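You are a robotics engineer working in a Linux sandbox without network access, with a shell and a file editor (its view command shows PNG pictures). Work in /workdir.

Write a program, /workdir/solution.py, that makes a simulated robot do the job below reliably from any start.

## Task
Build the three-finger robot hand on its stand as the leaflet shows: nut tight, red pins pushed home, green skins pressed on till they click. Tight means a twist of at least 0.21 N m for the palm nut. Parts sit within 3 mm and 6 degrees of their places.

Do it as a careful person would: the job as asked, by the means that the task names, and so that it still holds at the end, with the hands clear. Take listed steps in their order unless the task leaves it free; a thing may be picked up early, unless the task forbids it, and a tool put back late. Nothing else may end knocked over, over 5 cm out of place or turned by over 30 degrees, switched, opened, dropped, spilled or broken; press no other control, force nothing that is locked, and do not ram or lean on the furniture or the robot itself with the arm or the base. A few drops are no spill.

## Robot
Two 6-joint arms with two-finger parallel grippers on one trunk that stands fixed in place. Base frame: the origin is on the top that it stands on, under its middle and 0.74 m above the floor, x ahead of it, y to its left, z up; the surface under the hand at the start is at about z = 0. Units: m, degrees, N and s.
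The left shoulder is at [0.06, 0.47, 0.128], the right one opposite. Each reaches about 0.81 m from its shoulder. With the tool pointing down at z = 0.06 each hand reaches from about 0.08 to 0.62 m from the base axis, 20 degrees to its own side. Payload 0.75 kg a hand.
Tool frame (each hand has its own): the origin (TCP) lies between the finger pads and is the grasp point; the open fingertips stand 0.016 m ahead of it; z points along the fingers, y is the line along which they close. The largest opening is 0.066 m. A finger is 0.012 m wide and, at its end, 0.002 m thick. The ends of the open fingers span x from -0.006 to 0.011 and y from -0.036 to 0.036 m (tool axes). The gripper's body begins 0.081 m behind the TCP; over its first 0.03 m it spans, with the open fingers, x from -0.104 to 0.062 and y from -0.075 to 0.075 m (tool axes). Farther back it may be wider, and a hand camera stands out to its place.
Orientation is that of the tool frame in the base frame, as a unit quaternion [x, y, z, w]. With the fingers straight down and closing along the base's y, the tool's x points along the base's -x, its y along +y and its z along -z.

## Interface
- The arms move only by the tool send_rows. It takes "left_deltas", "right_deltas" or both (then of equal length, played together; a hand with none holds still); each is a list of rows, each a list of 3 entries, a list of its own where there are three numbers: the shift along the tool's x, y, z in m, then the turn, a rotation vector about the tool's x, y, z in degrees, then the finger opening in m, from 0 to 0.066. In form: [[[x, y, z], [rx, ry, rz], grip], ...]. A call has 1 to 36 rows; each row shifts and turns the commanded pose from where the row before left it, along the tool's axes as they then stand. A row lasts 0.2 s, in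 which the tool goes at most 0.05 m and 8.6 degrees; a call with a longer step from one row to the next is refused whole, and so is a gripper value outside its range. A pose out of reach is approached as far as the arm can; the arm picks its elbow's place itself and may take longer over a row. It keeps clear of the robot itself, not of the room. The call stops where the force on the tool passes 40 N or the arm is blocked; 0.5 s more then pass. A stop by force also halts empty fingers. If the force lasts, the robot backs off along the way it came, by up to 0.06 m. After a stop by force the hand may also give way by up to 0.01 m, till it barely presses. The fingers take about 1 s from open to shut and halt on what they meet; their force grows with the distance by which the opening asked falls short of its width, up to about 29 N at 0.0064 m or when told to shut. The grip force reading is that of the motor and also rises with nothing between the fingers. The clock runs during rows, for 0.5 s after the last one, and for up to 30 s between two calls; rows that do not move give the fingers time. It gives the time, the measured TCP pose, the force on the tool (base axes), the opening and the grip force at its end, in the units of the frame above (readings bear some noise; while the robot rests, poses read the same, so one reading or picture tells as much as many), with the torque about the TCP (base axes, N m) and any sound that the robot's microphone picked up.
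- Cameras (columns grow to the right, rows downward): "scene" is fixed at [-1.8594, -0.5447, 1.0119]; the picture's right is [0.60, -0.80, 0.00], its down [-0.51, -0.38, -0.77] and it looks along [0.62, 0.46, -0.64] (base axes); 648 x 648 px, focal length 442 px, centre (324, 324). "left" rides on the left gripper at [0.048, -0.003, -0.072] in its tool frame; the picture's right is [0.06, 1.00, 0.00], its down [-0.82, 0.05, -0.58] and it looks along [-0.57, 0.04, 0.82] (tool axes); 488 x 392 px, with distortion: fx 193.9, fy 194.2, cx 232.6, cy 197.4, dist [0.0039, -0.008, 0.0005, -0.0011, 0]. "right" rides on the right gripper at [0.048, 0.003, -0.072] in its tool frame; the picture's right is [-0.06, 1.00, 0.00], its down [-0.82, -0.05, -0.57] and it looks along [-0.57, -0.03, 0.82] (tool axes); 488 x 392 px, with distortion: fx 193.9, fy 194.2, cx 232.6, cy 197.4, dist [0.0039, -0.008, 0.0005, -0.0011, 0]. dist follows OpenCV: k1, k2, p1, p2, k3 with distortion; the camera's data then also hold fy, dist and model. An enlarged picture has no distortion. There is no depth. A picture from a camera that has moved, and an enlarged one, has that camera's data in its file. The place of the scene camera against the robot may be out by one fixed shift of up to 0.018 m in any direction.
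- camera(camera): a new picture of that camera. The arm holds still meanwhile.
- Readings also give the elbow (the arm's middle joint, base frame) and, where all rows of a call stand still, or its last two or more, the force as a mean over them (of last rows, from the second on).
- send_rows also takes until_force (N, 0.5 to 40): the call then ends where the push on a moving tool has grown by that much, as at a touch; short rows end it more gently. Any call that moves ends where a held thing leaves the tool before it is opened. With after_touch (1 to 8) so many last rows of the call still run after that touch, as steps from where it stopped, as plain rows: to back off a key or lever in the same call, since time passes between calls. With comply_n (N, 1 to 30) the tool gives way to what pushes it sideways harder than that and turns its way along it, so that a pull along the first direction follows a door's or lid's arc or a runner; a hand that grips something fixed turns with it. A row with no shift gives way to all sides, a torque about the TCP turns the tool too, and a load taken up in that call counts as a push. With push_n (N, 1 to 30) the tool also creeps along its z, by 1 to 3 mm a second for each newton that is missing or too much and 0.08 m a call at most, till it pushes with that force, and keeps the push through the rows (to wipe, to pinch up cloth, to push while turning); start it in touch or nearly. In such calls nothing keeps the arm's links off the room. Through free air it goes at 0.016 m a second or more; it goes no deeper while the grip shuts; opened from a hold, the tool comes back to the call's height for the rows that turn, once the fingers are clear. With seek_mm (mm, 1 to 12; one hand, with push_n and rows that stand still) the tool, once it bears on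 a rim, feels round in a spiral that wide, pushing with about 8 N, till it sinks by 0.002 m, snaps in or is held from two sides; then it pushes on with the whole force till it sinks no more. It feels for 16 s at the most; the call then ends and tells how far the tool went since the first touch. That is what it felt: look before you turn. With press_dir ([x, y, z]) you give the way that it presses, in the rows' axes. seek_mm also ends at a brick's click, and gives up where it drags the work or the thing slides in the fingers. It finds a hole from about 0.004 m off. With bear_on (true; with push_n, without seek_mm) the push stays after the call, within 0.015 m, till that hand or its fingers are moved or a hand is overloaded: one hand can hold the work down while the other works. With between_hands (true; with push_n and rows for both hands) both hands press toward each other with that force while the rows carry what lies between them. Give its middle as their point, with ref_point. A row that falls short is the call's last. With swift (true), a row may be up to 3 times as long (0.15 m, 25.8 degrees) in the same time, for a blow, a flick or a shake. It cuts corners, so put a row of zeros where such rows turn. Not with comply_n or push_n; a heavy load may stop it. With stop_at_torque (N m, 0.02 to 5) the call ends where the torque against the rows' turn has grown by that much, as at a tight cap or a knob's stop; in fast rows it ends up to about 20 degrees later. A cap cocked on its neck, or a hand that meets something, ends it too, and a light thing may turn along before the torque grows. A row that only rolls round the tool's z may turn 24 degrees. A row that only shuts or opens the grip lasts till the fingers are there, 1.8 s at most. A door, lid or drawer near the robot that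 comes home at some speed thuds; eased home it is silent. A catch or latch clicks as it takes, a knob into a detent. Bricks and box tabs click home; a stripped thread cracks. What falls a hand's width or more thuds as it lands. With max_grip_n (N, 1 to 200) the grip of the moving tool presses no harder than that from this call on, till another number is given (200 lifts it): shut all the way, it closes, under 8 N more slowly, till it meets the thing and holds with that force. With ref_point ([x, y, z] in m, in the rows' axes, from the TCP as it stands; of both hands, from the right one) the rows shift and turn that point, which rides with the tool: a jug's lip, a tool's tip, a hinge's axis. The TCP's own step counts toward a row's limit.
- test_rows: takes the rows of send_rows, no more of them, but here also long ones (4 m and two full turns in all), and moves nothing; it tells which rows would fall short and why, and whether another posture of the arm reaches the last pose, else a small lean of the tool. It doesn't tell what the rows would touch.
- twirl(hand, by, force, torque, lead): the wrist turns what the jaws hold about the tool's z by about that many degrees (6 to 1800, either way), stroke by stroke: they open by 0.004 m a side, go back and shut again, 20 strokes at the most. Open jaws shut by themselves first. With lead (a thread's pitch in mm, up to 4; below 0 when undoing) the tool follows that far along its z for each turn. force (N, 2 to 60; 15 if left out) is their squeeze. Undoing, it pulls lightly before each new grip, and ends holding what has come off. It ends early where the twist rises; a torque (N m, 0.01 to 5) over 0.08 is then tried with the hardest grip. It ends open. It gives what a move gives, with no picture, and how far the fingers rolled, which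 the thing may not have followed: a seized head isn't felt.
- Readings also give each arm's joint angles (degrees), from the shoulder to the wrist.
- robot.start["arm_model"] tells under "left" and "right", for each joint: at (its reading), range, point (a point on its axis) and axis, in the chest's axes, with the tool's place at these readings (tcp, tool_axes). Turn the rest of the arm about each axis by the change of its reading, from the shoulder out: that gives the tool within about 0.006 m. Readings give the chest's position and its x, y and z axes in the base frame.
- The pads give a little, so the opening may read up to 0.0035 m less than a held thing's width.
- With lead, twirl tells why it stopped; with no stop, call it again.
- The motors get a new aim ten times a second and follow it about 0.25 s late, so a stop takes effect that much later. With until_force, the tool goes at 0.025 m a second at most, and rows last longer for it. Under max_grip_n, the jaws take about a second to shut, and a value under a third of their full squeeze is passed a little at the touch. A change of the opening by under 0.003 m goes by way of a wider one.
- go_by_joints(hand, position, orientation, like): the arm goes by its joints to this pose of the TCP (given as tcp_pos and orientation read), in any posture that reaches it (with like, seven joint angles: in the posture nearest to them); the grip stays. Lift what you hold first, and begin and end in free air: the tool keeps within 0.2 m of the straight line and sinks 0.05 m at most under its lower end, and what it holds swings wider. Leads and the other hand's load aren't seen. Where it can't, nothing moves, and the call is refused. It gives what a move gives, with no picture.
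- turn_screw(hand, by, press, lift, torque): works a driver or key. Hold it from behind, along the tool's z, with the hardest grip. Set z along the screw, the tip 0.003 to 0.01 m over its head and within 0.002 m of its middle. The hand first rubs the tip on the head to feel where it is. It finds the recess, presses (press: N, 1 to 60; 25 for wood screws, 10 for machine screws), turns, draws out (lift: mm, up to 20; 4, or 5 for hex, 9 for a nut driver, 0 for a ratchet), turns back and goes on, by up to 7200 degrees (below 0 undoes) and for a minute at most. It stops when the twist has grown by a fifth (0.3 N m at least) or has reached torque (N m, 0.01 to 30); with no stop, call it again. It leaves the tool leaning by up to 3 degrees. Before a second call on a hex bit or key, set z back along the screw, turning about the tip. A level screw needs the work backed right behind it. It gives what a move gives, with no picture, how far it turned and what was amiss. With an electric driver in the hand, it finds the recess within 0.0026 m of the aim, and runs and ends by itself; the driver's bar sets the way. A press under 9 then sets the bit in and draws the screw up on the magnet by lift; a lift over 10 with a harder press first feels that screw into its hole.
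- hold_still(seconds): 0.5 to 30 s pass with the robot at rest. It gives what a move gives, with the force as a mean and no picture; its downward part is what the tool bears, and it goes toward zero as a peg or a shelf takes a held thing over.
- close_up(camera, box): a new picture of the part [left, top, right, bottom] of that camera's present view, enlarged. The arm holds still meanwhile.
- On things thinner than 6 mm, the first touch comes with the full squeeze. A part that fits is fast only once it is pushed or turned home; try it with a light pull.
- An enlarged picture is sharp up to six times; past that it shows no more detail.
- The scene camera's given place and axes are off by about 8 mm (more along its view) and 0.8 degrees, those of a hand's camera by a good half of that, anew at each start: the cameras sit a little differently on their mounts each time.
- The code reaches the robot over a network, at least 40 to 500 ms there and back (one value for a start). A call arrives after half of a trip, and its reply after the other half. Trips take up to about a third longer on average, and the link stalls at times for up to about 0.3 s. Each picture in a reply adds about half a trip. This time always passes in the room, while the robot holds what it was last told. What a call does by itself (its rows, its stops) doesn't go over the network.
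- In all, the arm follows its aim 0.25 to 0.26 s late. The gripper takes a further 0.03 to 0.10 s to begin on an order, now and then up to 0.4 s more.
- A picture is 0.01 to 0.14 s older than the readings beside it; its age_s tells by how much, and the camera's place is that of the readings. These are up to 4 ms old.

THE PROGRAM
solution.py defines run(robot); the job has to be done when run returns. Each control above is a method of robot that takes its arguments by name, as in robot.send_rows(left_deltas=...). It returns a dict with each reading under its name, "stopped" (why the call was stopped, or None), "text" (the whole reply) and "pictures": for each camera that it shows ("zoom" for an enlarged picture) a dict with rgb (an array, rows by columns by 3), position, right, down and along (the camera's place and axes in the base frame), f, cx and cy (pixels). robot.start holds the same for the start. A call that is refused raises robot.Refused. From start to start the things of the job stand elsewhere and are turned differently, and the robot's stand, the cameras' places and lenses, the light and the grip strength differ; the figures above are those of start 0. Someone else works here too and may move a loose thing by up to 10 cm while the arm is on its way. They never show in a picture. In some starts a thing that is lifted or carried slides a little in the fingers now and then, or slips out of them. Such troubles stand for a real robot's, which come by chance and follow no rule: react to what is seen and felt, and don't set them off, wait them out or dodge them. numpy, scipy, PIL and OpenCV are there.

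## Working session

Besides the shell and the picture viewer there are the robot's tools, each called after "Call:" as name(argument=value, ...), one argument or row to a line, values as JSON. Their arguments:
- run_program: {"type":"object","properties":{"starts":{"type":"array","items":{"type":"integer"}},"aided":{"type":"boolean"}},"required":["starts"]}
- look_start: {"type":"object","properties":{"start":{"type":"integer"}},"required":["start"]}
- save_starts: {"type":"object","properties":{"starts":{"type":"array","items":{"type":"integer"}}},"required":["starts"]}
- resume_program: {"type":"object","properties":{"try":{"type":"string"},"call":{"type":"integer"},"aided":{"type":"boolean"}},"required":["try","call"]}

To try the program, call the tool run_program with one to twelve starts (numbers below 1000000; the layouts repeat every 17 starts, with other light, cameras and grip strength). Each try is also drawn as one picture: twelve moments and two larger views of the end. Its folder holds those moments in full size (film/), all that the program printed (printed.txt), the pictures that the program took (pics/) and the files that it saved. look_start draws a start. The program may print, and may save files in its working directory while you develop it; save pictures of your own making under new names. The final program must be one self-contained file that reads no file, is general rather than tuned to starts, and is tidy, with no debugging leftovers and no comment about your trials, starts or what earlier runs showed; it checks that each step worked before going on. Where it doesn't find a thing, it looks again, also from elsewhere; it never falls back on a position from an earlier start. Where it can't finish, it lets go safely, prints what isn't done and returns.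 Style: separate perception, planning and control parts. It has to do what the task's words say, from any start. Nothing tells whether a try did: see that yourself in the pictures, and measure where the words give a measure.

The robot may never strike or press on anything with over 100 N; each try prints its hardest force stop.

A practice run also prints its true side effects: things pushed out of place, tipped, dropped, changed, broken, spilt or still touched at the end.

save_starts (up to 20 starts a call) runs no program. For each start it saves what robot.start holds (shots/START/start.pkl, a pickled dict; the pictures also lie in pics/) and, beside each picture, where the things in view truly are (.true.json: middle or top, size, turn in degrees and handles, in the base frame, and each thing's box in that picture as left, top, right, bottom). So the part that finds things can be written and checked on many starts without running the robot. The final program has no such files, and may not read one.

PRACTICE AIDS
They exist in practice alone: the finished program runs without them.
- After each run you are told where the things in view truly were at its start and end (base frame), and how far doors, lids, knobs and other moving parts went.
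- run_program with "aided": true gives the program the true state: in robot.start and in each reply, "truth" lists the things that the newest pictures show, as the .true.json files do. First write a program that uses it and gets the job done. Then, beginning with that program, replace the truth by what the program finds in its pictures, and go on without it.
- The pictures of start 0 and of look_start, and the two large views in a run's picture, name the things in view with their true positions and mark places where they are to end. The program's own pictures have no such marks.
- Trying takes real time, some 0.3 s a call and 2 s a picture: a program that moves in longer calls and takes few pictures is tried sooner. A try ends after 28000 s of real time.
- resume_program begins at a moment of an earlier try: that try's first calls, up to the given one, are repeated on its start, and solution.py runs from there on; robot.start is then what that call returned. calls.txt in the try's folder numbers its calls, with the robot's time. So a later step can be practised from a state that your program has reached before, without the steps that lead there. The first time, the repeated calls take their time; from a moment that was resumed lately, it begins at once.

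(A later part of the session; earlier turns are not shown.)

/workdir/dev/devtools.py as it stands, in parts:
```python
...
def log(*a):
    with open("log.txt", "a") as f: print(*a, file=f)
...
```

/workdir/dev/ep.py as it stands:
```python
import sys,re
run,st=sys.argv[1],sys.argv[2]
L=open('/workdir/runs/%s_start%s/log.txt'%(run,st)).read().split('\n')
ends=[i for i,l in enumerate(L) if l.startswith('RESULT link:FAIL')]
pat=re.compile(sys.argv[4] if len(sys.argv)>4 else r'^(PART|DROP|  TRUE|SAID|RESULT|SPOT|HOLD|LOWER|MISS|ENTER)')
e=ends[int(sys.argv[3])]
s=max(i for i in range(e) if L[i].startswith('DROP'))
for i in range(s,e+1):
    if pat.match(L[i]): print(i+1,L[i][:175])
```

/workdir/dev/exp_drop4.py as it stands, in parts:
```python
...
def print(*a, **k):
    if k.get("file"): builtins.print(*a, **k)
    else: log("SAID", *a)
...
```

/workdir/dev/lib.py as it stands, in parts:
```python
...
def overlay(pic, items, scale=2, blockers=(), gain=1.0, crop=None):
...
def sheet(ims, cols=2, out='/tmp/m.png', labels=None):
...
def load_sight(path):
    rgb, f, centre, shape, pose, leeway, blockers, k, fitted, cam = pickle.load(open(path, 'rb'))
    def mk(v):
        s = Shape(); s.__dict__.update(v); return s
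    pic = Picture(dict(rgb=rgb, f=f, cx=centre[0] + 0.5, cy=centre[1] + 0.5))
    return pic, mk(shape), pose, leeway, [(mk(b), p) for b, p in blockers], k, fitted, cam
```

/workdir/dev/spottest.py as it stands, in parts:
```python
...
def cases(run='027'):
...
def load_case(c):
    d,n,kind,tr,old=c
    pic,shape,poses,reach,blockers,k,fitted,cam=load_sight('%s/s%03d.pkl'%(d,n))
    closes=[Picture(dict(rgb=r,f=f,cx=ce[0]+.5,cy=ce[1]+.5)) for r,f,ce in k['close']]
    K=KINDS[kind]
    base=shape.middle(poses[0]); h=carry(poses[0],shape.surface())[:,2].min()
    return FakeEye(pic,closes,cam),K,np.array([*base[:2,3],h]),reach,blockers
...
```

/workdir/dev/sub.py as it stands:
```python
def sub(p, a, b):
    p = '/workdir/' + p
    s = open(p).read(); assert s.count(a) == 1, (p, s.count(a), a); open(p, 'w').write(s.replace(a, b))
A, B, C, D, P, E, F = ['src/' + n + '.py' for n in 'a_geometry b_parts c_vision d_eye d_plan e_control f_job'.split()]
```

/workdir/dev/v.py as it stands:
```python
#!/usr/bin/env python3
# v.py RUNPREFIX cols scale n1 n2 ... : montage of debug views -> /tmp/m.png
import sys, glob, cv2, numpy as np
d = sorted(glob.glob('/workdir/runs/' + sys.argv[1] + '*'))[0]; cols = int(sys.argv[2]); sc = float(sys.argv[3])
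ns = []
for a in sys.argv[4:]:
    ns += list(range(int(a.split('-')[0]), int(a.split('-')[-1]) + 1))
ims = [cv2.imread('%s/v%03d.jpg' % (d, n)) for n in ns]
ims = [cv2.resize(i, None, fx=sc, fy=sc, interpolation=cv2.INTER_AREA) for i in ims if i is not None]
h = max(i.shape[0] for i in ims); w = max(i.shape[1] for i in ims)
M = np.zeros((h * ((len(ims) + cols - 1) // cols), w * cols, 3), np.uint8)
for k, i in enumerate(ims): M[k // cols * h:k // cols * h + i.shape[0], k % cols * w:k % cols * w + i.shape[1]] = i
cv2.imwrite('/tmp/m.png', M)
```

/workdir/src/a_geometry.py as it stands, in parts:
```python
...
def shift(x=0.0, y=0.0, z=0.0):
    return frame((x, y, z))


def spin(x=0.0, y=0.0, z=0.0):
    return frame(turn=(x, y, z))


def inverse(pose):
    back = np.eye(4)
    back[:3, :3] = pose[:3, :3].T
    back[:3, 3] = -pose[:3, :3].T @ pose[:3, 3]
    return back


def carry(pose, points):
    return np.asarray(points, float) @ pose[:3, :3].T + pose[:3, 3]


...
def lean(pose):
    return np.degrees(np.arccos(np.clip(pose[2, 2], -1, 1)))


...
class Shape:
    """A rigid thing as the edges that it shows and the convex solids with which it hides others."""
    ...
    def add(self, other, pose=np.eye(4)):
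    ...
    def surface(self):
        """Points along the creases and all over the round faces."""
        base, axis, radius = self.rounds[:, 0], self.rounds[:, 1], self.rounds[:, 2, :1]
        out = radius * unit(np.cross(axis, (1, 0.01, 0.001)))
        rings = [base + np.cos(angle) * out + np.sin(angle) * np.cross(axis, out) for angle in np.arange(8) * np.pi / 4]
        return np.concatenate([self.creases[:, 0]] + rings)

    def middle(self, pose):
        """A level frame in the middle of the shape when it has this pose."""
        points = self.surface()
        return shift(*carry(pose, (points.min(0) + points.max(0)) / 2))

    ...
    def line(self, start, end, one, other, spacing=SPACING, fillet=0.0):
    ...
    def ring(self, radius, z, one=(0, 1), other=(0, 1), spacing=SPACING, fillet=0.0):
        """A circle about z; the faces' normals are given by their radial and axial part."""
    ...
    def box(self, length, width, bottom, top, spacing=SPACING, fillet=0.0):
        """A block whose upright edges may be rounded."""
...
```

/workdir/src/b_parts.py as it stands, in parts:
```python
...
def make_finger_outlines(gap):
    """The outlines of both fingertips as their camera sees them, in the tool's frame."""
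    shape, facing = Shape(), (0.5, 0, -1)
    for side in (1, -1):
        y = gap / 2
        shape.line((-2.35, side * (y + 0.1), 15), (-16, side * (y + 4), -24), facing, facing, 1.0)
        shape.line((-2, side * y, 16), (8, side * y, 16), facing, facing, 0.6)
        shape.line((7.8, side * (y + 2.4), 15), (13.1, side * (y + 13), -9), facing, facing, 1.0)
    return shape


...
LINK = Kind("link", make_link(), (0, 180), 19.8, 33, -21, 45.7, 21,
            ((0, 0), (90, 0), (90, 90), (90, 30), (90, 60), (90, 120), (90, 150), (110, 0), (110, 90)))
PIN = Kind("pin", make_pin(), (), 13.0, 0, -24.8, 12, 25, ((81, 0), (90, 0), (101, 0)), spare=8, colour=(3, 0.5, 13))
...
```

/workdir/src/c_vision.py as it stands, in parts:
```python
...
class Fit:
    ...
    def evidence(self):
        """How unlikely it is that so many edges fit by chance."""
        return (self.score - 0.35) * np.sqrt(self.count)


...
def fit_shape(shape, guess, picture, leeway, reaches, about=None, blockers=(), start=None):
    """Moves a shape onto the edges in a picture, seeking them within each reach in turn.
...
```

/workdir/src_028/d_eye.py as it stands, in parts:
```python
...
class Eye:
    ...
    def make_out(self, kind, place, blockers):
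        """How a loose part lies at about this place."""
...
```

```bash
cd /workdir && P='^(PART|  TRUE|SAID|RESULT|SPOT|HOLD|LOWER|MISS|ENTER)'; python3 dev/ep.py 031 178 0 "$P" | cut -c1-130 | head -42; echo; python3 dev/ep.py 031 179 0 "$P" | cut -c1-130| head -48
```

```text
2463   TRUE finger link [206.  -6.  94.] -175.0 0
2464   TRUE finger link [ 185. -298.   49.] -93.0 50
2465   TRUE finger link [ 183. -341.   42.] -94.0 3
2466 SAID x: DROP
2467 PART link 6 lost t6036 call 2182
2478 SPOT v357 score 0.66 n 157 [ 185.78 -314.28   42.2 ] lean 124 looks 4 26.1s
2482 SPOT v361 score 0.63 n 174 [ 185.12 -310.02   48.56] lean 103 looks 4 28.9s
2486 SPOT v365 score 0.65 n 157 [ 184.04 -314.22   42.63] lean 125 looks 4 25.9s
2490 SPOT v369 score 0.67 n 184 [ 198.19 -313.77   31.65] lean 103 looks 4 24.2s
2491 PART link 6 loose t6173 call 2221
2494 HOLD False loose  gap 30.8 0.0 lean 38 base 77 [ 76.39   0.03 128.73 -27.01  81.57 -13.8 ]
2496 SAID link: it is not in its place
2497 PART link 6 lost t6209 call 2223
2508 SPOT v377 score 0.54 n 220 [ 206.51 -314.65   19.17] lean 90 looks 4 26.9s
2513 SPOT v381 score 0.62 n 259 [ 186.04 -290.51   46.25] lean 75 looks 4 25.8s
2517 SPOT v385 score 0.76 n 146 [ 204.67 -318.01   14.25] lean 86 looks 3 21.2s
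2518 PART link 6 loose t6310 call 2253
2525 LOWER to 0 gap 24.7 beside [ 0.88 -7.93  0.  ]
2529 SAID link: something is in the fingers' way
2530 PART link 6 lost t6351 call 2260
2541 SPOT v393 score 0.94 n 153 [ 185.34 -295.57   37.84] lean 127 looks 1 15.8s
2542 PART link 6 loose t6380 call 2272
2546 SAID link: a move fell short
2547 PART link 6 loose t6408 call 2273
2551 SAID link: a move fell short
2552 PART link 6 loose t6416 call 2274
2556 SAID link: a move fell short
2557 PART link 6 lost t6423 call 2275
2568 SPOT v400 score 0.80 n 175 [ 185.28 -295.62   41.77] lean 129 looks 1 13.6s
2569 PART link 6 loose t6452 call 2287
2571 HOLD False loose  gap 31.0 0.1 lean 56 base 12 [  -4.29  -28.14  165.65   64.94   66.15 -138.71]
2573 SAID link: it is not in its place
2574 PART link 6 lost t6484 call 2289
2585 SPOT v407 score 0.72 n 263 [ 186.4  -296.33   35.95] lean 131 looks 4 26.7s
2586 PART link 6 loose t6516 call 2305
2596 LOWER to 0 gap -0.4 beside [0.25 0.12 0.  ]
2600 HOLD True ill held [ -32.      0.     -1.28 -103.56    0.09 -147.05] gap 19.4 32.8 lean 21 base 23 [ 34.62 -23.49 157.57  28.
2603 PART link 6 ill held t6582 call 2318
2604 PART link 6 ill held t6582 call 2318
2615 LOWER to 2 gap 8.9 beside [1.49 2.08 0.  ]
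2620 RESULT link:FAIL 581s

2225   TRUE finger link [208. -24.  94.] -22.0 0
2226   TRUE finger link [ 250. -282.   22.] -131.0 112
2227   TRUE finger link [ 213. -337.   42.] -92.0 0
2228 SAID x: DROP
2229 PART link 6 lost t5509 call 1971
2240 SPOT v357 score 0.81 n 262 [ 260.01 -284.5    19.35] lean 110 looks 1 14.6s
2241 PART link 6 loose t5538 call 1983
2252 LOWER to 0 gap -0.6 beside [-0.7   0.03  0.  ]
2256 HOLD True ill held [-32.52  -0.     2.87 -59.19  59.93 -74.99] gap 21.6 22.1 lean 7 base 117 [  33.64    0.64  132.77   11.17
2259 PART link 6 ill held t5592 call 1997
2260 PART link 6 ill held t5592 call 1997
2271 LOWER to 2 gap 5.7 beside [0.41 1.02 0.  ]
2275 PART link 6 loose t5622 call 2010
2278 HOLD False loose  gap 32.4 0.0 lean 0 base 240 [  57.97   14.66  101.89    1.83   65.49 -108.12]
2280 SAID link: it is not in its place
2281 PART link 6 lost t5628 call 2012
2291 SPOT v365 score 0.84 n 210 [ 258.39 -127.23   17.97] lean 80 looks 1 15.3s
2292 PART link 6 loose t5662 call 2024
2295 HOLD False loose  gap 31.1 0.0 lean 21 base 244 [  46.63   17.9    97.65   23.23   74.3  -127.95]
2297 SAID link: it is not in its place
2298 PART link 6 lost t5691 call 2027
2308 SPOT v372 score 0.79 n 208 [ 258.04 -127.72   25.22] lean 77 looks 1 15.2s
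2309 PART link 6 loose t5725 call 2039
2312 HOLD False loose  gap 31.1 0.1 lean 14 base 241 [  49.73   14.53   98.92   16.82   71.85 -121.43]
2314 SAID link: it is not in its place
2315 PART link 6 lost t5754 call 2042
2326 SPOT v380 score 0.77 n 131 [ 257.01 -126.57   23.14] lean 85 looks 1 15.4s
2327 PART link 6 loose t5787 call 2055
2335 LOWER to 0 gap 20.5 beside [-0.18  1.5   0.  ]
2339 SAID link: something is in the fingers' way
2340 PART link 6 loose t5831 call 2064
2348 LOWER to 0 gap 21.3 beside [0.2  1.17 0.  ]
2352 SAID link: something is in the fingers' way
2353 PART link 6 loose t5852 call 2072
2364 LOWER to 0 gap 1.0 beside [-0.64  0.79  0.  ]
2369 HOLD True ill held [ -29.14   -0.     28.63 -152.62   -0.26  -95.25] gap 21.6 22.6 lean 22 base 250 [  46.43   24.25   98.19 
2372 PART link 6 ill held t5886 call 2087
2390 LOWER to 11 gap 23.9 beside [2.39 1.45 0.  ]
2401 LOWER to 11 gap 20.2 beside [1.97 1.77 0.  ]
2415 LOWER to 11 gap 19.4 beside [0.77 3.21 0.  ]
2424 LOWER to 11 gap 19.0 beside [-0.2   3.16  0.  ]
2432 LOWER to 11 gap 16.8 beside [0.47 4.27 0.  ]
2440 LOWER to 11 gap 15.8 beside [-0.13  3.69  0.  ]
2448 LOWER to 11 gap 14.9 beside [0.19 3.45 0.  ]
2449 ENTER gap 14.9 beside [-0.11  2.92  0.  ]
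2455 LOWER to -1 gap -1.3 beside [-0.82  0.44  0.  ]
2459 PART link 6 loose t6024 call 2157
2462 HOLD False loose  gap 30.0 0.2 lean 10 base 81 [ 44.47 -21.41 133.01  10.51  63.45 -46.83]
```

```bash
cd /workdir && sed -n '2275,2313p' runs/031_start179/log.txt | grep -E "sight|SPOT|PART" | cut -c1-120; grep "finger link" runs/031_start179/truth.txt | awk '$1>2010 && $1<2030' | cut -c1-90 | head; python3 dev/v.py 031_start179 3 0.6 359 360 366 367 373 374
```

```text
PART link 6 loose t5622 call 2010
  sight v360 x3.5 score 0.43 n 155 off [ 0.44 -9.1  -0.54  2.94  0.67  2.9 ]
PART link 6 lost t5628 call 2012
  sight v362 x1.8 score 0.80 n 1411 off [ 0.22 -0.27 -0.32 -0.15  0.2   0.12]
  sight v363 x1.5 score 0.74 n 1343 off [ 0.3   0.41 -0.11  0.14 -0.05  0.  ]
  sight v364 x4.8 score 0.90 n 101 off [ 0.53 -0.03 -5.13  0.13 -0.51  0.06]
SPOT v365 score 0.84 n 210 [ 258.39 -127.23   17.97] lean 80 looks 1 15.3s
PART link 6 loose t5662 call 2024
  sight v367 x4.0 score 0.47 n 157 off [ 6.02 -0.52 -0.27  0.85 -1.63 -1.9 ]
PART link 6 lost t5691 call 2027
  sight v369 x1.8 score 0.80 n 1398 off [-0.58 -0.59 -0.34 -0.14  0.36  0.06]
  sight v370 x1.5 score 0.77 n 1332 off [ 0.42 -0.18  0.06  0.09 -0.16  0.05]
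  sight v371 x3.7 score 0.85 n 136 off [-1.96 -0.82  5.7  -0.87 -0.39 -0.14]
SPOT v372 score 0.79 n 208 [ 258.04 -127.72   25.22] lean 77 looks 1 15.2s
PART link 6 loose t5725 call 2039
  sight v374 x4.2 score 0.43 n 159 off [ 2.03 -1.03  3.82  0.41  0.11 -0.24]
2012 t-1 v360 finger link [208. -24.  94.] -22.0 0
2012 t-1 v360 finger link [ 246. -124.   10.] -102.0 90
2012 t-1 v360 finger link [ 213. -337.   42.] -92.0 0
2015 t-1 v361 finger link [208. -24.  94.] -22.0 0
2015 t-1 v361 finger link [ 246. -124.   10.] -102.0 90
2015 t-1 v361 finger link [ 213. -337.   42.] -92.0 0
2017 t-1 v362 finger link [208. -24.  94.] -22.0 0
2017 t-1 v362 finger link [ 246. -124.   10.] -102.0 90
2017 t-1 v362 finger link [ 213. -337.   42.] -92.0 0
2019 t-1 v363 finger link [208. -24.  94.] -22.0 0
```

View /tmp/m.png

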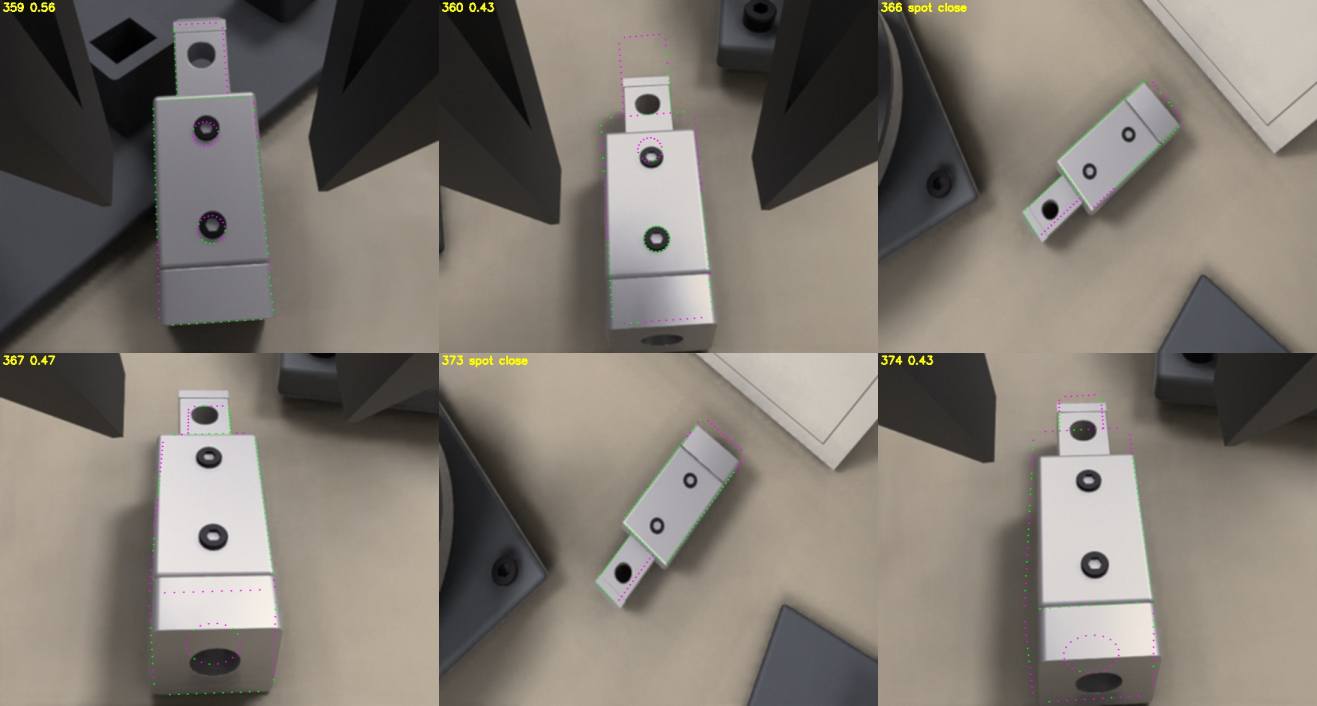

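```bash
cd /workdir && cat > /tmp/lk.py <<'EOF'
import sys,re; sys.path.insert(0,'/workdir/dev')
from lib import *
from scipy.optimize import minimize
def link(p):
    seam,hz,hr,tw,tt,foot,sr,sy=p
    shape = Shape().box(21.95, 19.95, 0, 45.7, fillet=1.05).ring(4.42, 45.7).box(tw, tt, foot, 0)
    for side in (90, -90):
        for z in (8.25, 28.3):
            shape.add(Shape().ring(sr, sy), shift(z=z) @ spin(x=side))
        shape.add(Shape().ring(hr, tt/2), shift(z=hz) @ spin(x=side))
    for turn,(l,w) in zip((0,90,180,270),((21.95,19.95),(19.95,21.95))*2):
        shape.add(Shape().line((-l/2+1,w/2,seam),(l/2-1,w/2,seam),(0,1,0),(0,1,0)),spin(z=turn))
    return shape
p0=[36,-11.1,3.1,11.5,9.8,-21,2.75,10.25]
ims=[];data=[]
for n in (359,360,367,374):
    pic, shape, pose, leeway, blockers, k, fitted, cam = load_sight('/workdir/runs/031_start179/s%03d.pkl'%n)
    s=link(p0); best=None; rng=np.random.default_rng(0)
    for i in range(60):
        W=cam@fitted; mid=s.middle(W)
        ax=W[:3,2]; yaw=np.degrees(np.arctan2(ax[1],ax[0]))
        R=spin(z=yaw)@spin(y=(90 if n!=359 else lean(W)))@spin(z=90)
        G=shift(*(mid[:3,3]+rng.normal(0,(4,4,6))))@inverse(s.middle(R))@R
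        g=inverse(cam)@G
        f=fit_shape(s,g,pic,(8,8,8,6,6,6),(24,16,9,6,4,2,2),inverse(cam)@s.middle(G),blockers)
        if best is None or f.evidence()>best.evidence(): best=f
    print(n,best.score,best.count,s.middle(cam@best.pose)[:3,3],lean(cam@best.pose))
    ims.append(overlay(pic,[(s,best.pose)],2,blockers,crop=(140,0,350,392))); data.append((pic,blockers,best.pose))
sheet(ims,4)
pickle.dump([d[2] for d in data],open('/tmp/lk.pkl','wb'))
EOF
python3 /tmp/lk.py
```

```text
359 0.5719302 224 [ 260.39 -285.35   22.62] 108.85731158141901
360 0.59897935 225 [ 256.66 -125.77    9.08] 90.41918868760196
367 0.5982365 235 [ 256.05 -127.39    9.84] 90.07941629861539
374 0.52862877 227 [ 256.39 -126.96    9.46] 90.29046209167025
```

View /tmp/m.png

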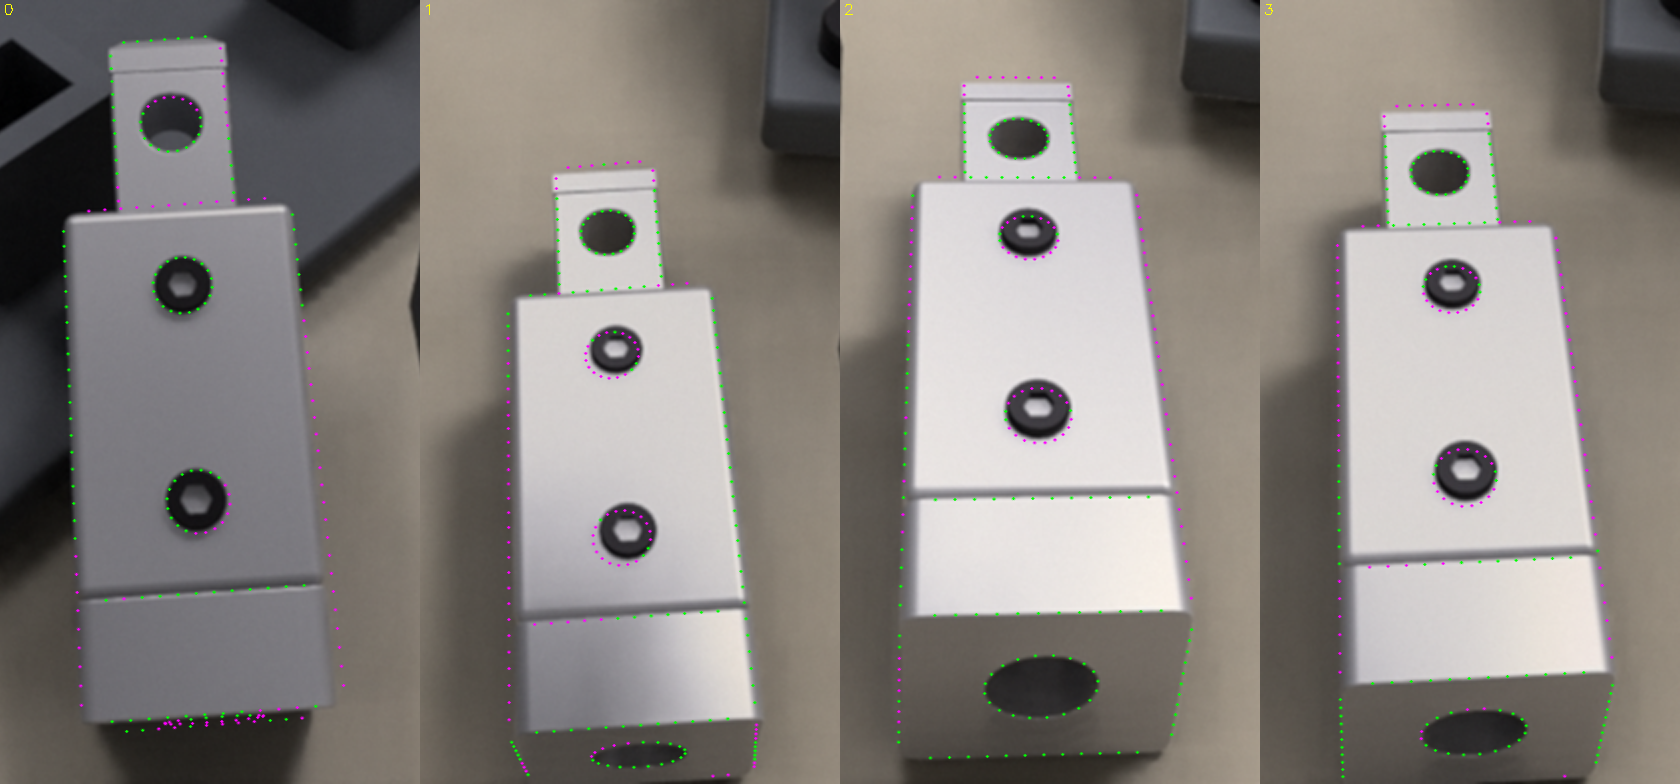

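```bash
cd /workdir && cat > /tmp/st.py <<'EOF'
import sys; sys.path.insert(0,'/workdir/dev')
import spottest as T, lib
from lib import *
def link(extra):
    shape = Shape().box(21.95, 19.95, 0, 45.7, fillet=1.05).ring(4.42, 45.7).box(11.5, 9.8, -21+0.5*extra, 0)
    for side in (90, -90):
        for z in (8.25, 28.3) if not extra else (8,28):
            shape.add(Shape().ring(2.75, 10.25+0.4*extra), shift(z=z) @ spin(x=side))
        if extra: shape.add(Shape().ring(3.1, 4.9), shift(z=-11.1) @ spin(x=side))
    if extra:
      for turn,(l,w) in zip((0,90,180,270),((21.95,19.95),(19.95,21.95))*2):
        shape.add(Shape().line((-l/2+1,w/2,35.8),(l/2-1,w/2,35.8),(0,1,0),(0,1,0)),spin(z=turn))
    return shape
def one(c):
    out=[]
    for extra in (0,1):
        eye,K,place,reach,blockers=T.load_case(c); LINK.shape=link(extra)
        close=eye.closes
        # only the closer look, at the true place
        p,tl=min(c[3],key=lambda e:-e[1])
        fitted=load_sight('%s/s%03d.pkl'%(c[0],c[1]))[6]
        mid=LINK.shape.middle(eye.cam@fitted)[:3,3]
        if np.linalg.norm(mid-p)>30: return None
        fit=eye.make_out(K,(*mid[:2],place[2]),blockers)
        P=eye.cam@fit.pose; m=K.shape.middle(P)[:3,3]
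        out.append('%.2f/%3d dz%+3.0f dl%+4.0f roll %3.0f'%(fit.score,fit.count,m[2]-p[2],lean(P)-tl,np.degrees(np.arctan2(abs(P[2,1]),abs(P[2,0])))))
    return '%s v%03d l%3d '%(c[0][-3:],c[1],tl)+' | '.join(out)
if __name__=='__main__':
    from multiprocessing import Pool
    cs=[];seen=set()
    for c in T.cases('031'):
        if c[2]=='link' and c[3] and max(e[1] for e in c[3])>20:
            key=(c[0],str(c[3]))
            if key not in seen: cs.append(c); seen.add(key)
    print(len(cs))
    with Pool(2) as p:
        for r in p.imap(one,cs):
            if r: print(r,flush=True)
EOF
timeout 560 python3 /tmp/st.py
```

```text
46
174 v276 l108 0.88/153 dz +0 dl  -1 roll   0 | 0.86/164 dz +1 dl  -0 roll   0
174 v300 l 92 0.77/181 dz -1 dl  +1 roll   0 | 0.80/157 dz -4 dl  -2 roll   0
174 v309 l 90 0.80/210 dz -0 dl  -0 roll  90 | 0.78/251 dz +1 dl  +1 roll  90
174 v321 l106 0.73/227 dz -3 dl  -2 roll  76 | 0.73/274 dz +1 dl  -1 roll  78
175 v159 l 92 0.81/256 dz -3 dl  +3 roll   1 | 0.73/272 dz -5 dl  -4 roll   1
175 v175 l114 0.84/207 dz +3 dl  -0 roll  90 | 0.83/239 dz +2 dl  -0 roll  90
175 v195 l 90 0.89/259 dz +0 dl  -1 roll  63 | 0.81/299 dz -1 dl  -1 roll  63
175 v224 l 90 0.68/111 dz+10 dl  -6 roll   7 | 0.64/214 dz +9 dl  +9 roll   3
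175 v236 l 84 0.79/146 dz +0 dl  +2 roll   0 | 0.88/155 dz -1 dl  +1 roll   0
176 v128 l107 0.79/218 dz -2 dl  -1 roll  89 | 0.80/239 dz -1 dl  +3 roll  90
176 v144 l108 0.77/261 dz -1 dl  +0 roll   0 | 0.89/204 dz -4 dl  -1 roll   2
176 v156 l 50 0.70/235 dz-27 dl +37 roll   9 | 0.60/156 dz-28 dl +49 roll   2
176 v218 l106 0.80/222 dz -1 dl  -2 roll  59 | 0.80/255 dz +2 dl  -0 roll  62
177 v122 l 94 0.84/190 dz +1 dl  -2 roll  90 | 0.87/245 dz +1 dl  +0 roll  90
177 v134 l117 0.80/166 dz -4 dl  -1 roll   1 | 0.76/177 dz -1 dl  -0 roll   1
177 v154 l 99 0.82/262 dz -2 dl  -1 roll  87 | 0.80/309 dz -2 dl  -1 roll  87
177 v181 l 67 0.69/135 dz +8 dl -64 roll   8 | 0.86/197 dz -3 dl  -1 roll   1
177 v194 l106 0.77/258 dz -4 dl  -2 roll  77 | 0.76/308 dz -1 dl  -1 roll  78
177 v212 l 90 0.74/222 dz -8 dl  -2 roll   1 | 0.75/219 dz -6 dl -13 roll   2
178 v308 l 90 0.90/146 dz -4 dl  +0 roll   0 | 0.87/182 dz -3 dl  +0 roll   0
178 v320 l119 0.85/207 dz +3 dl  -1 roll  90 | 0.86/257 dz +1 dl  -1 roll  90
178 v338 l117 0.84/225 dz +4 dl  -0 roll  89 | 0.84/256 dz +1 dl  -1 roll  90
178 v357 l 50 0.64/157 dz -8 dl +74 roll  89 | 0.58/130 dz+10 dl -41 roll  33
178 v416 l 84 0.80/137 dz -2 dl  +1 roll   0 | 0.88/156 dz -1 dl  +0 roll   0
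179 v326 l 92 0.73/198 dz -5 dl  -2 roll  88 | 0.76/231 dz -4 dl  -2 roll  89
179 v357 l112 0.81/262 dz -3 dl  -2 roll  90 | 0.82/307 dz -2 dl  -2 roll  90
179 v416 l112 0.81/207 dz +2 dl  +0 roll  90 | 0.81/230 dz -2 dl  -1 roll  90
180 v250 l 50 0.65/142 dz -5 dl +81 roll  89 | 0.56/133 dz -6 dl -42 roll   5
180 v265 l 99 0.87/140 dz-15 dl -18 roll  86 | 0.83/220 dz -1 dl  -2 roll  89
180 v283 l116 0.85/184 dz +2 dl  +2 roll   0 | 0.88/211 dz -0 dl  -1 roll   0
180 v305 l 50 0.59/135 dz+14 dl -41 roll   2 | 0.61/ 88 dz -1 dl -46 roll  47
180 v418 l 90 0.90/111 dz -0 dl  -0 roll   0 | 0.98/119 dz -1 dl  -0 roll   0
180 v430 l120 0.55/176 dz +4 dl-120 roll  30 | 0.67/176 dz+12 dl -16 roll   1
181 v125 l 90 0.83/266 dz -3 dl  -2 roll  89 | 0.80/309 dz -1 dl  -0 roll  90
181 v159 l105 0.82/262 dz -1 dl  -2 roll  44 | 0.86/305 dz -1 dl  -1 roll  44
181 v190 l 94 0.85/192 dz -2 dl  -4 roll  89 | 0.85/218 dz -0 dl  -0 roll  90
182 v287 l 92 0.72/252 dz -3 dl  +2 roll   2 | 0.66/309 dz +0 dl  +2 roll   2
182 v313 l 90 0.90/118 dz +3 dl  -3 roll   1 | 0.92/133 dz +4 dl  -0 roll   0
182 v345 l117 0.83/207 dz +3 dl  +0 roll  90 | 0.84/239 dz +1 dl  +0 roll  90
182 v371 l 84 0.73/166 dz -1 dl +32 roll   6 | 0.79/129 dz -2 dl  -0 roll   4
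182 v382 l 99 0.89/160 dz-12 dl -13 roll  86 | 0.77/238 dz +0 dl  -1 roll  89
183 v232 l 90 0.71/265 dz +1 dl  -2 roll  89 | 0.66/308 dz +2 dl  -0 roll  90
183 v248 l109 0.80/262 dz -0 dl  -0 roll   0 | 0.86/194 dz -7 dl  -2 roll   3
183 v260 l 84 0.71/185 dz -3 dl +17 roll   2 | 0.75/169 dz -1 dl  +1 roll   1
183 v283 l 92 0.74/263 dz+14 dl  +7 roll   1 | 0.72/304 dz+14 dl  +7 roll   1
```

```bash
cd /workdir && python3 - <<'EOF'
import sys; sys.path.insert(0,'dev')
from sub import *
sub(B,'''    for side in (90, -90):
        for z in (8.25, 28.3):
            shape.add(Shape().ring(2.75, 10.25), shift(z=z) @ spin(x=side))
    return shape
''','''    for side in (1, -1):
        for radius, y, z in ((3.1, 4.9, -11.1), (2.75, 10.25, 8.25), (2.75, 10.25, 28.3)):
            shape.add(Shape().ring(radius, y), shift(z=z) @ spin(x=90 * side))
        shape.line((-10, 9.98 * side, 35.8), (10, 9.98 * side, 35.8), (0, side, 0), (0, side, 0))
        shape.line((10.98 * side, -9, 35.8), (10.98 * side, 9, 35.8), (side, 0, 0), (side, 0, 0))
    return shape
''')
sub(B,'(90, 150), (110, 0), (110, 90)))','(90, 150), (110, 0), (110, 90), (50, 0)))')
EOF
cat > /tmp/ln.py <<'EOF'
import sys,re; sys.path.insert(0,'/workdir/dev')
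from lib import *
R={}
for d in sorted(glob.glob('/workdir/runs/028_start*'))[:8]:
    on=False
    for l in open(d+'/log.txt'):
        if l.startswith('PART'): on=l.startswith('PART link'); st=l.split()[3]
        m=re.match(r'  sight v(\d+) x\S+ score (\S+) n (\d+)',l)
        if on and m:
            p=d+'/s%s.pkl'%m.group(1)
            pic, shape, pose, leeway, blockers, k, fitted, cam = load_sight(p)
            if abs(shape.surface()[:,2].max()-45.7)>0.1 or len(shape.solids)!=2: continue
            fs=[fit_shape(s,pose,pic,np.atleast_2d(leeway)[0],(6,4,2,2),k['about'],blockers,fitted) for s in (shape,LINK.shape)]
            e=inverse(fs[0].pose)@fs[1].pose
            R.setdefault(st,[]).append([fs[0].score,fs[1].score,fs[0].count,fs[1].count,*(carry(e,(0,0,-21))-(0,0,-21))])
for k,v in R.items(): v=np.array(v); print(k,len(v),v.mean(0),v[:,4:].std(0),v[:,:2].min(0))
EOF
python3 /tmp/ln.py; sed -i 's/for extra in (0,1):/for extra in (1,):/; s/LINK.shape=link(extra)/pass/' /tmp/st.py; timeout 500 python3 /tmp/st.py | awk '{printf "%s%s", $0, (NR%2? "   ##   ":"\n")}'
```

```text
loose 25 [  0.93   0.93 161.   172.76   0.01   0.    -0.01] [0.03 0.01 0.02] [0.87 0.88]
held 48 [  0.89   0.89 177.54 190.06   0.01   0.    -0.01] [0.01 0.01 0.04] [0.82 0.79]
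placed 24 [  0.92   0.89 156.   167.54  -0.01  -0.     0.  ] [0.03 0.04 0.04] [0.81 0.75]
lost 1 [  0.82   0.78 118.   130.    -0.01  -0.02   0.04] [0. 0. 0.] [0.82 0.78]
46   ##   174 v276 l108 0.87/164 dz +0 dl  -1 roll   0
174 v300 l 92 0.78/210 dz -0 dl  +1 roll   0   ##   174 v309 l 90 0.76/242 dz +0 dl  -0 roll  90
174 v321 l106 0.71/274 dz +1 dl  -1 roll  78   ##   175 v159 l 92 0.71/299 dz -1 dl  +0 roll   1
175 v175 l114 0.82/239 dz +3 dl  -0 roll  90   ##   175 v195 l 90 0.87/297 dz -1 dl  -1 roll  63
175 v224 l 90 0.70/168 dz +6 dl  -4 roll   3   ##   175 v236 l 84 0.80/176 dz +2 dl  +4 roll   0
176 v128 l107 0.78/257 dz -2 dl  -1 roll  89   ##   176 v144 l108 0.83/235 dz -5 dl  -1 roll   2
176 v156 l 50 0.92/161 dz +0 dl  -0 roll   5   ##   176 v218 l106 0.75/252 dz -1 dl  -2 roll  59
177 v122 l 94 0.85/246 dz +1 dl  -1 roll  90   ##   177 v134 l117 0.80/197 dz -5 dl  -1 roll   0
177 v154 l 99 0.79/306 dz -2 dl  -1 roll  87   ##   177 v181 l 67 0.81/196 dz -4 dl  -1 roll   1
177 v194 l106 0.78/302 dz -3 dl  -2 roll  78   ##   177 v212 l 90 0.68/289 dz -5 dl  +1 roll   1
178 v308 l 90 0.86/204 dz -4 dl  +1 roll   1   ##   178 v320 l119 0.84/256 dz +2 dl  -1 roll  90
178 v338 l117 0.82/257 dz +3 dl  -0 roll  89   ##   178 v357 l 50 0.63/ 86 dz -7 dl -49 roll  20
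178 v416 l 84 0.86/167 dz -1 dl  +1 roll   1   ##   179 v326 l 92 0.73/226 dz -1 dl  -0 roll  88
179 v357 l112 0.80/305 dz -3 dl  -2 roll  89   ##   179 v416 l112 0.81/230 dz -1 dl  -1 roll  90
180 v250 l 50 0.90/161 dz -1 dl  -0 roll   0   ##   180 v265 l 99 0.80/220 dz -0 dl  -2 roll  89
180 v283 l116 0.82/215 dz +2 dl  -0 roll   0   ##   180 v305 l 50 0.87/160 dz -1 dl  -0 roll   0
180 v418 l 90 0.89/120 dz -1 dl  -0 roll   0   ##   180 v430 l120 0.67/176 dz+15 dl -17 roll   1
181 v125 l 90 0.78/309 dz -3 dl  -2 roll  89   ##   181 v159 l105 0.84/305 dz -1 dl  -2 roll  44
181 v190 l 94 0.78/267 dz +1 dl  -0 roll  89   ##   182 v287 l 92 0.65/309 dz -0 dl  +1 roll   2
182 v313 l 90 0.85/133 dz +2 dl  +0 roll   0   ##   182 v345 l117 0.80/239 dz +2 dl  +1 roll  90
182 v371 l 84 0.72/177 dz +2 dl  +4 roll   1   ##   182 v382 l 99 0.78/228 dz +1 dl  -2 roll  89
183 v232 l 90 0.67/308 dz +1 dl  -2 roll  89   ##   183 v248 l109 0.75/306 dz -0 dl  +0 roll   0
183 v260 l 84 0.82/146 dz -4 dl  -2 roll   1   ##   183 v283 l 92 0.74/304 dz+14 dl  +7 roll   1
```

```bash
cd /workdir && for s in 175 180; do grep -n "passed its limit" runs/031_start$s/log.txt | grep "    t" | cut -d: -f1 | while read n; do awk -v n=$n 'NR<=n && /^(PART|HOLD|SPOT|LOWER|  TRUE)/{a[++k]=$0} NR==n{for(i=k-4;i<=k;i++) print substr(a[i],1,140); print substr($0,1,210); print "--"}' runs/031_start$s/log.txt; done; done
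```

```text
  TRUE finger link [ 208. -325.   42.] -88.0 0
PART link 5 lost t1183 call 647
SPOT v125 score 0.58 n 169 [ 215.57 -229.15   40.93] lean 2 looks 4 25.4s
SPOT v129 score 0.66 n 185 [ 220.94 -228.63   10.04] lean 86 looks 4 24.7s
PART link 5 loose t1241 call 670
    t1273 r rows 25 at [ 223.36 -254.83   93.66] lead [0.   0.44 0.37 0.   0.   0.  ] F [-1.4 -3.   3.6] gap 33.0 tw -0.06  stopped in row 18 (right hand): the force on the tool passed its limit at 47 N (the re
--
PART link 5 lost t1183 call 647
SPOT v125 score 0.58 n 169 [ 215.57 -229.15   40.93] lean 2 looks 4 25.4s
SPOT v129 score 0.66 n 185 [ 220.94 -228.63   10.04] lean 86 looks 4 24.7s
PART link 5 loose t1241 call 670
PART link 5 loose t1273 call 671
    t1278 r rows 15 at [ 225.03 -254.56   94.15] lead [0.   0.38 0.37 0.   0.   0.  ] F [-0.9 -1.6  5.2] gap 31.7 tw 0.04  stopped in row 8 (right hand): the force on the tool passed its limit at 49 N (the read
--
SPOT v125 score 0.58 n 169 [ 215.57 -229.15   40.93] lean 2 looks 4 25.4s
SPOT v129 score 0.66 n 185 [ 220.94 -228.63   10.04] lean 86 looks 4 24.7s
PART link 5 loose t1241 call 670
PART link 5 loose t1273 call 671
PART link 5 loose t1278 call 672
    t1283 r rows 16 at [ 225.48 -257.65   92.84] lead [0.   0.31 0.37 0.   0.   0.  ] F [-1.6 -3.9  5.1] gap 35.7 tw 0.04  stopped in row 10 (right hand): the force on the tool passed its limit at 46 N (the rea
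--
SPOT v329 score 0.52 n 236 [ 243.74 -296.68   15.46] lean 95 looks 4 26.4s
SPOT v333 score 0.66 n 106 [ 221.64 -317.78   42.16] lean 90 looks 4 26.8s
SPOT v337 score 0.68 n 91 [ 237.29 -294.75   28.21] lean 106 looks 4 26.8s
PART link 6 loose t3937 call 1609
LOWER to 0 gap 55.3 beside [3.74 6.52 0.  ]
    t3980 r rows 7 at [ 235.28 -283.27   88.65] lead [0.   0.68 0.37 0.   0.   0.  ] F [0.4 2.5 5.2] gap 30.8 tw 0.03  stopped in row 4 (right hand): the force on the tool passed its limit at 40 N (the readings
--
```

```bash
cd /workdir && awk '/PART link 5 lost t1183/{for(i=k-3;i<=k;i++) print a[i]; f=1} /^(  TRUE|DROP)/{a[++k]=$0} f&&/^(PART|SPOT|SAID|HOLD|RESULT)/{print substr($0,1,120); if(++c>16) exit}' runs/031_start175/log.txt; python3 dev/v.py 031_start175 2 0.7 125 126 129 130
```

```text
DROP link lift tilt 1
  TRUE finger link [ 209. -203.   63.] -88.0 0
  TRUE finger link [ 206. -263.   42.] -88.0 0
  TRUE finger link [ 208. -325.   42.] -88.0 0
PART link 5 lost t1183 call 647
SPOT v125 score 0.58 n 169 [ 215.57 -229.15   40.93] lean 2 looks 4 25.4s
SPOT v129 score 0.66 n 185 [ 220.94 -228.63   10.04] lean 86 looks 4 24.7s
PART link 5 loose t1241 call 670
SAID link: a move was stopped: stopped in row 18 (right hand): the force on the tool passed its limit at 47 N (the readi
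PART link 5 loose t1273 call 671
SAID link: a move was stopped: stopped in row 8 (right hand): the force on the tool passed its limit at 49 N (the readin
PART link 5 loose t1278 call 672
SAID link: a move was stopped: stopped in row 10 (right hand): the force on the tool passed its limit at 46 N (the readi
PART link 5 lost t1283 call 673
SPOT v136 score 0.55 n 236 [ 214.61 -206.19   14.96] lean 80 looks 4 28.1s
SPOT v140 score 0.64 n 137 [ 224.39 -312.64   16.45] lean 94 looks 4 26.8s
SPOT v144 score 0.59 n 147 [ 201.58 -202.93   10.32] lean 78 looks 4 27.2s
SPOT v148 score 0.81 n 220 [ 203.68 -198.85   62.13] lean 0 looks 1 13.5s
PART link 5 loose t1410 call 709
HOLD True held [   2.2    -0.     50.12 -179.93   -0.     -0.21] gap 19.8 20.2 lean 0 base 150 [ 61.76  -4.36 120.58  -2
RESULT link:ok 270s
```

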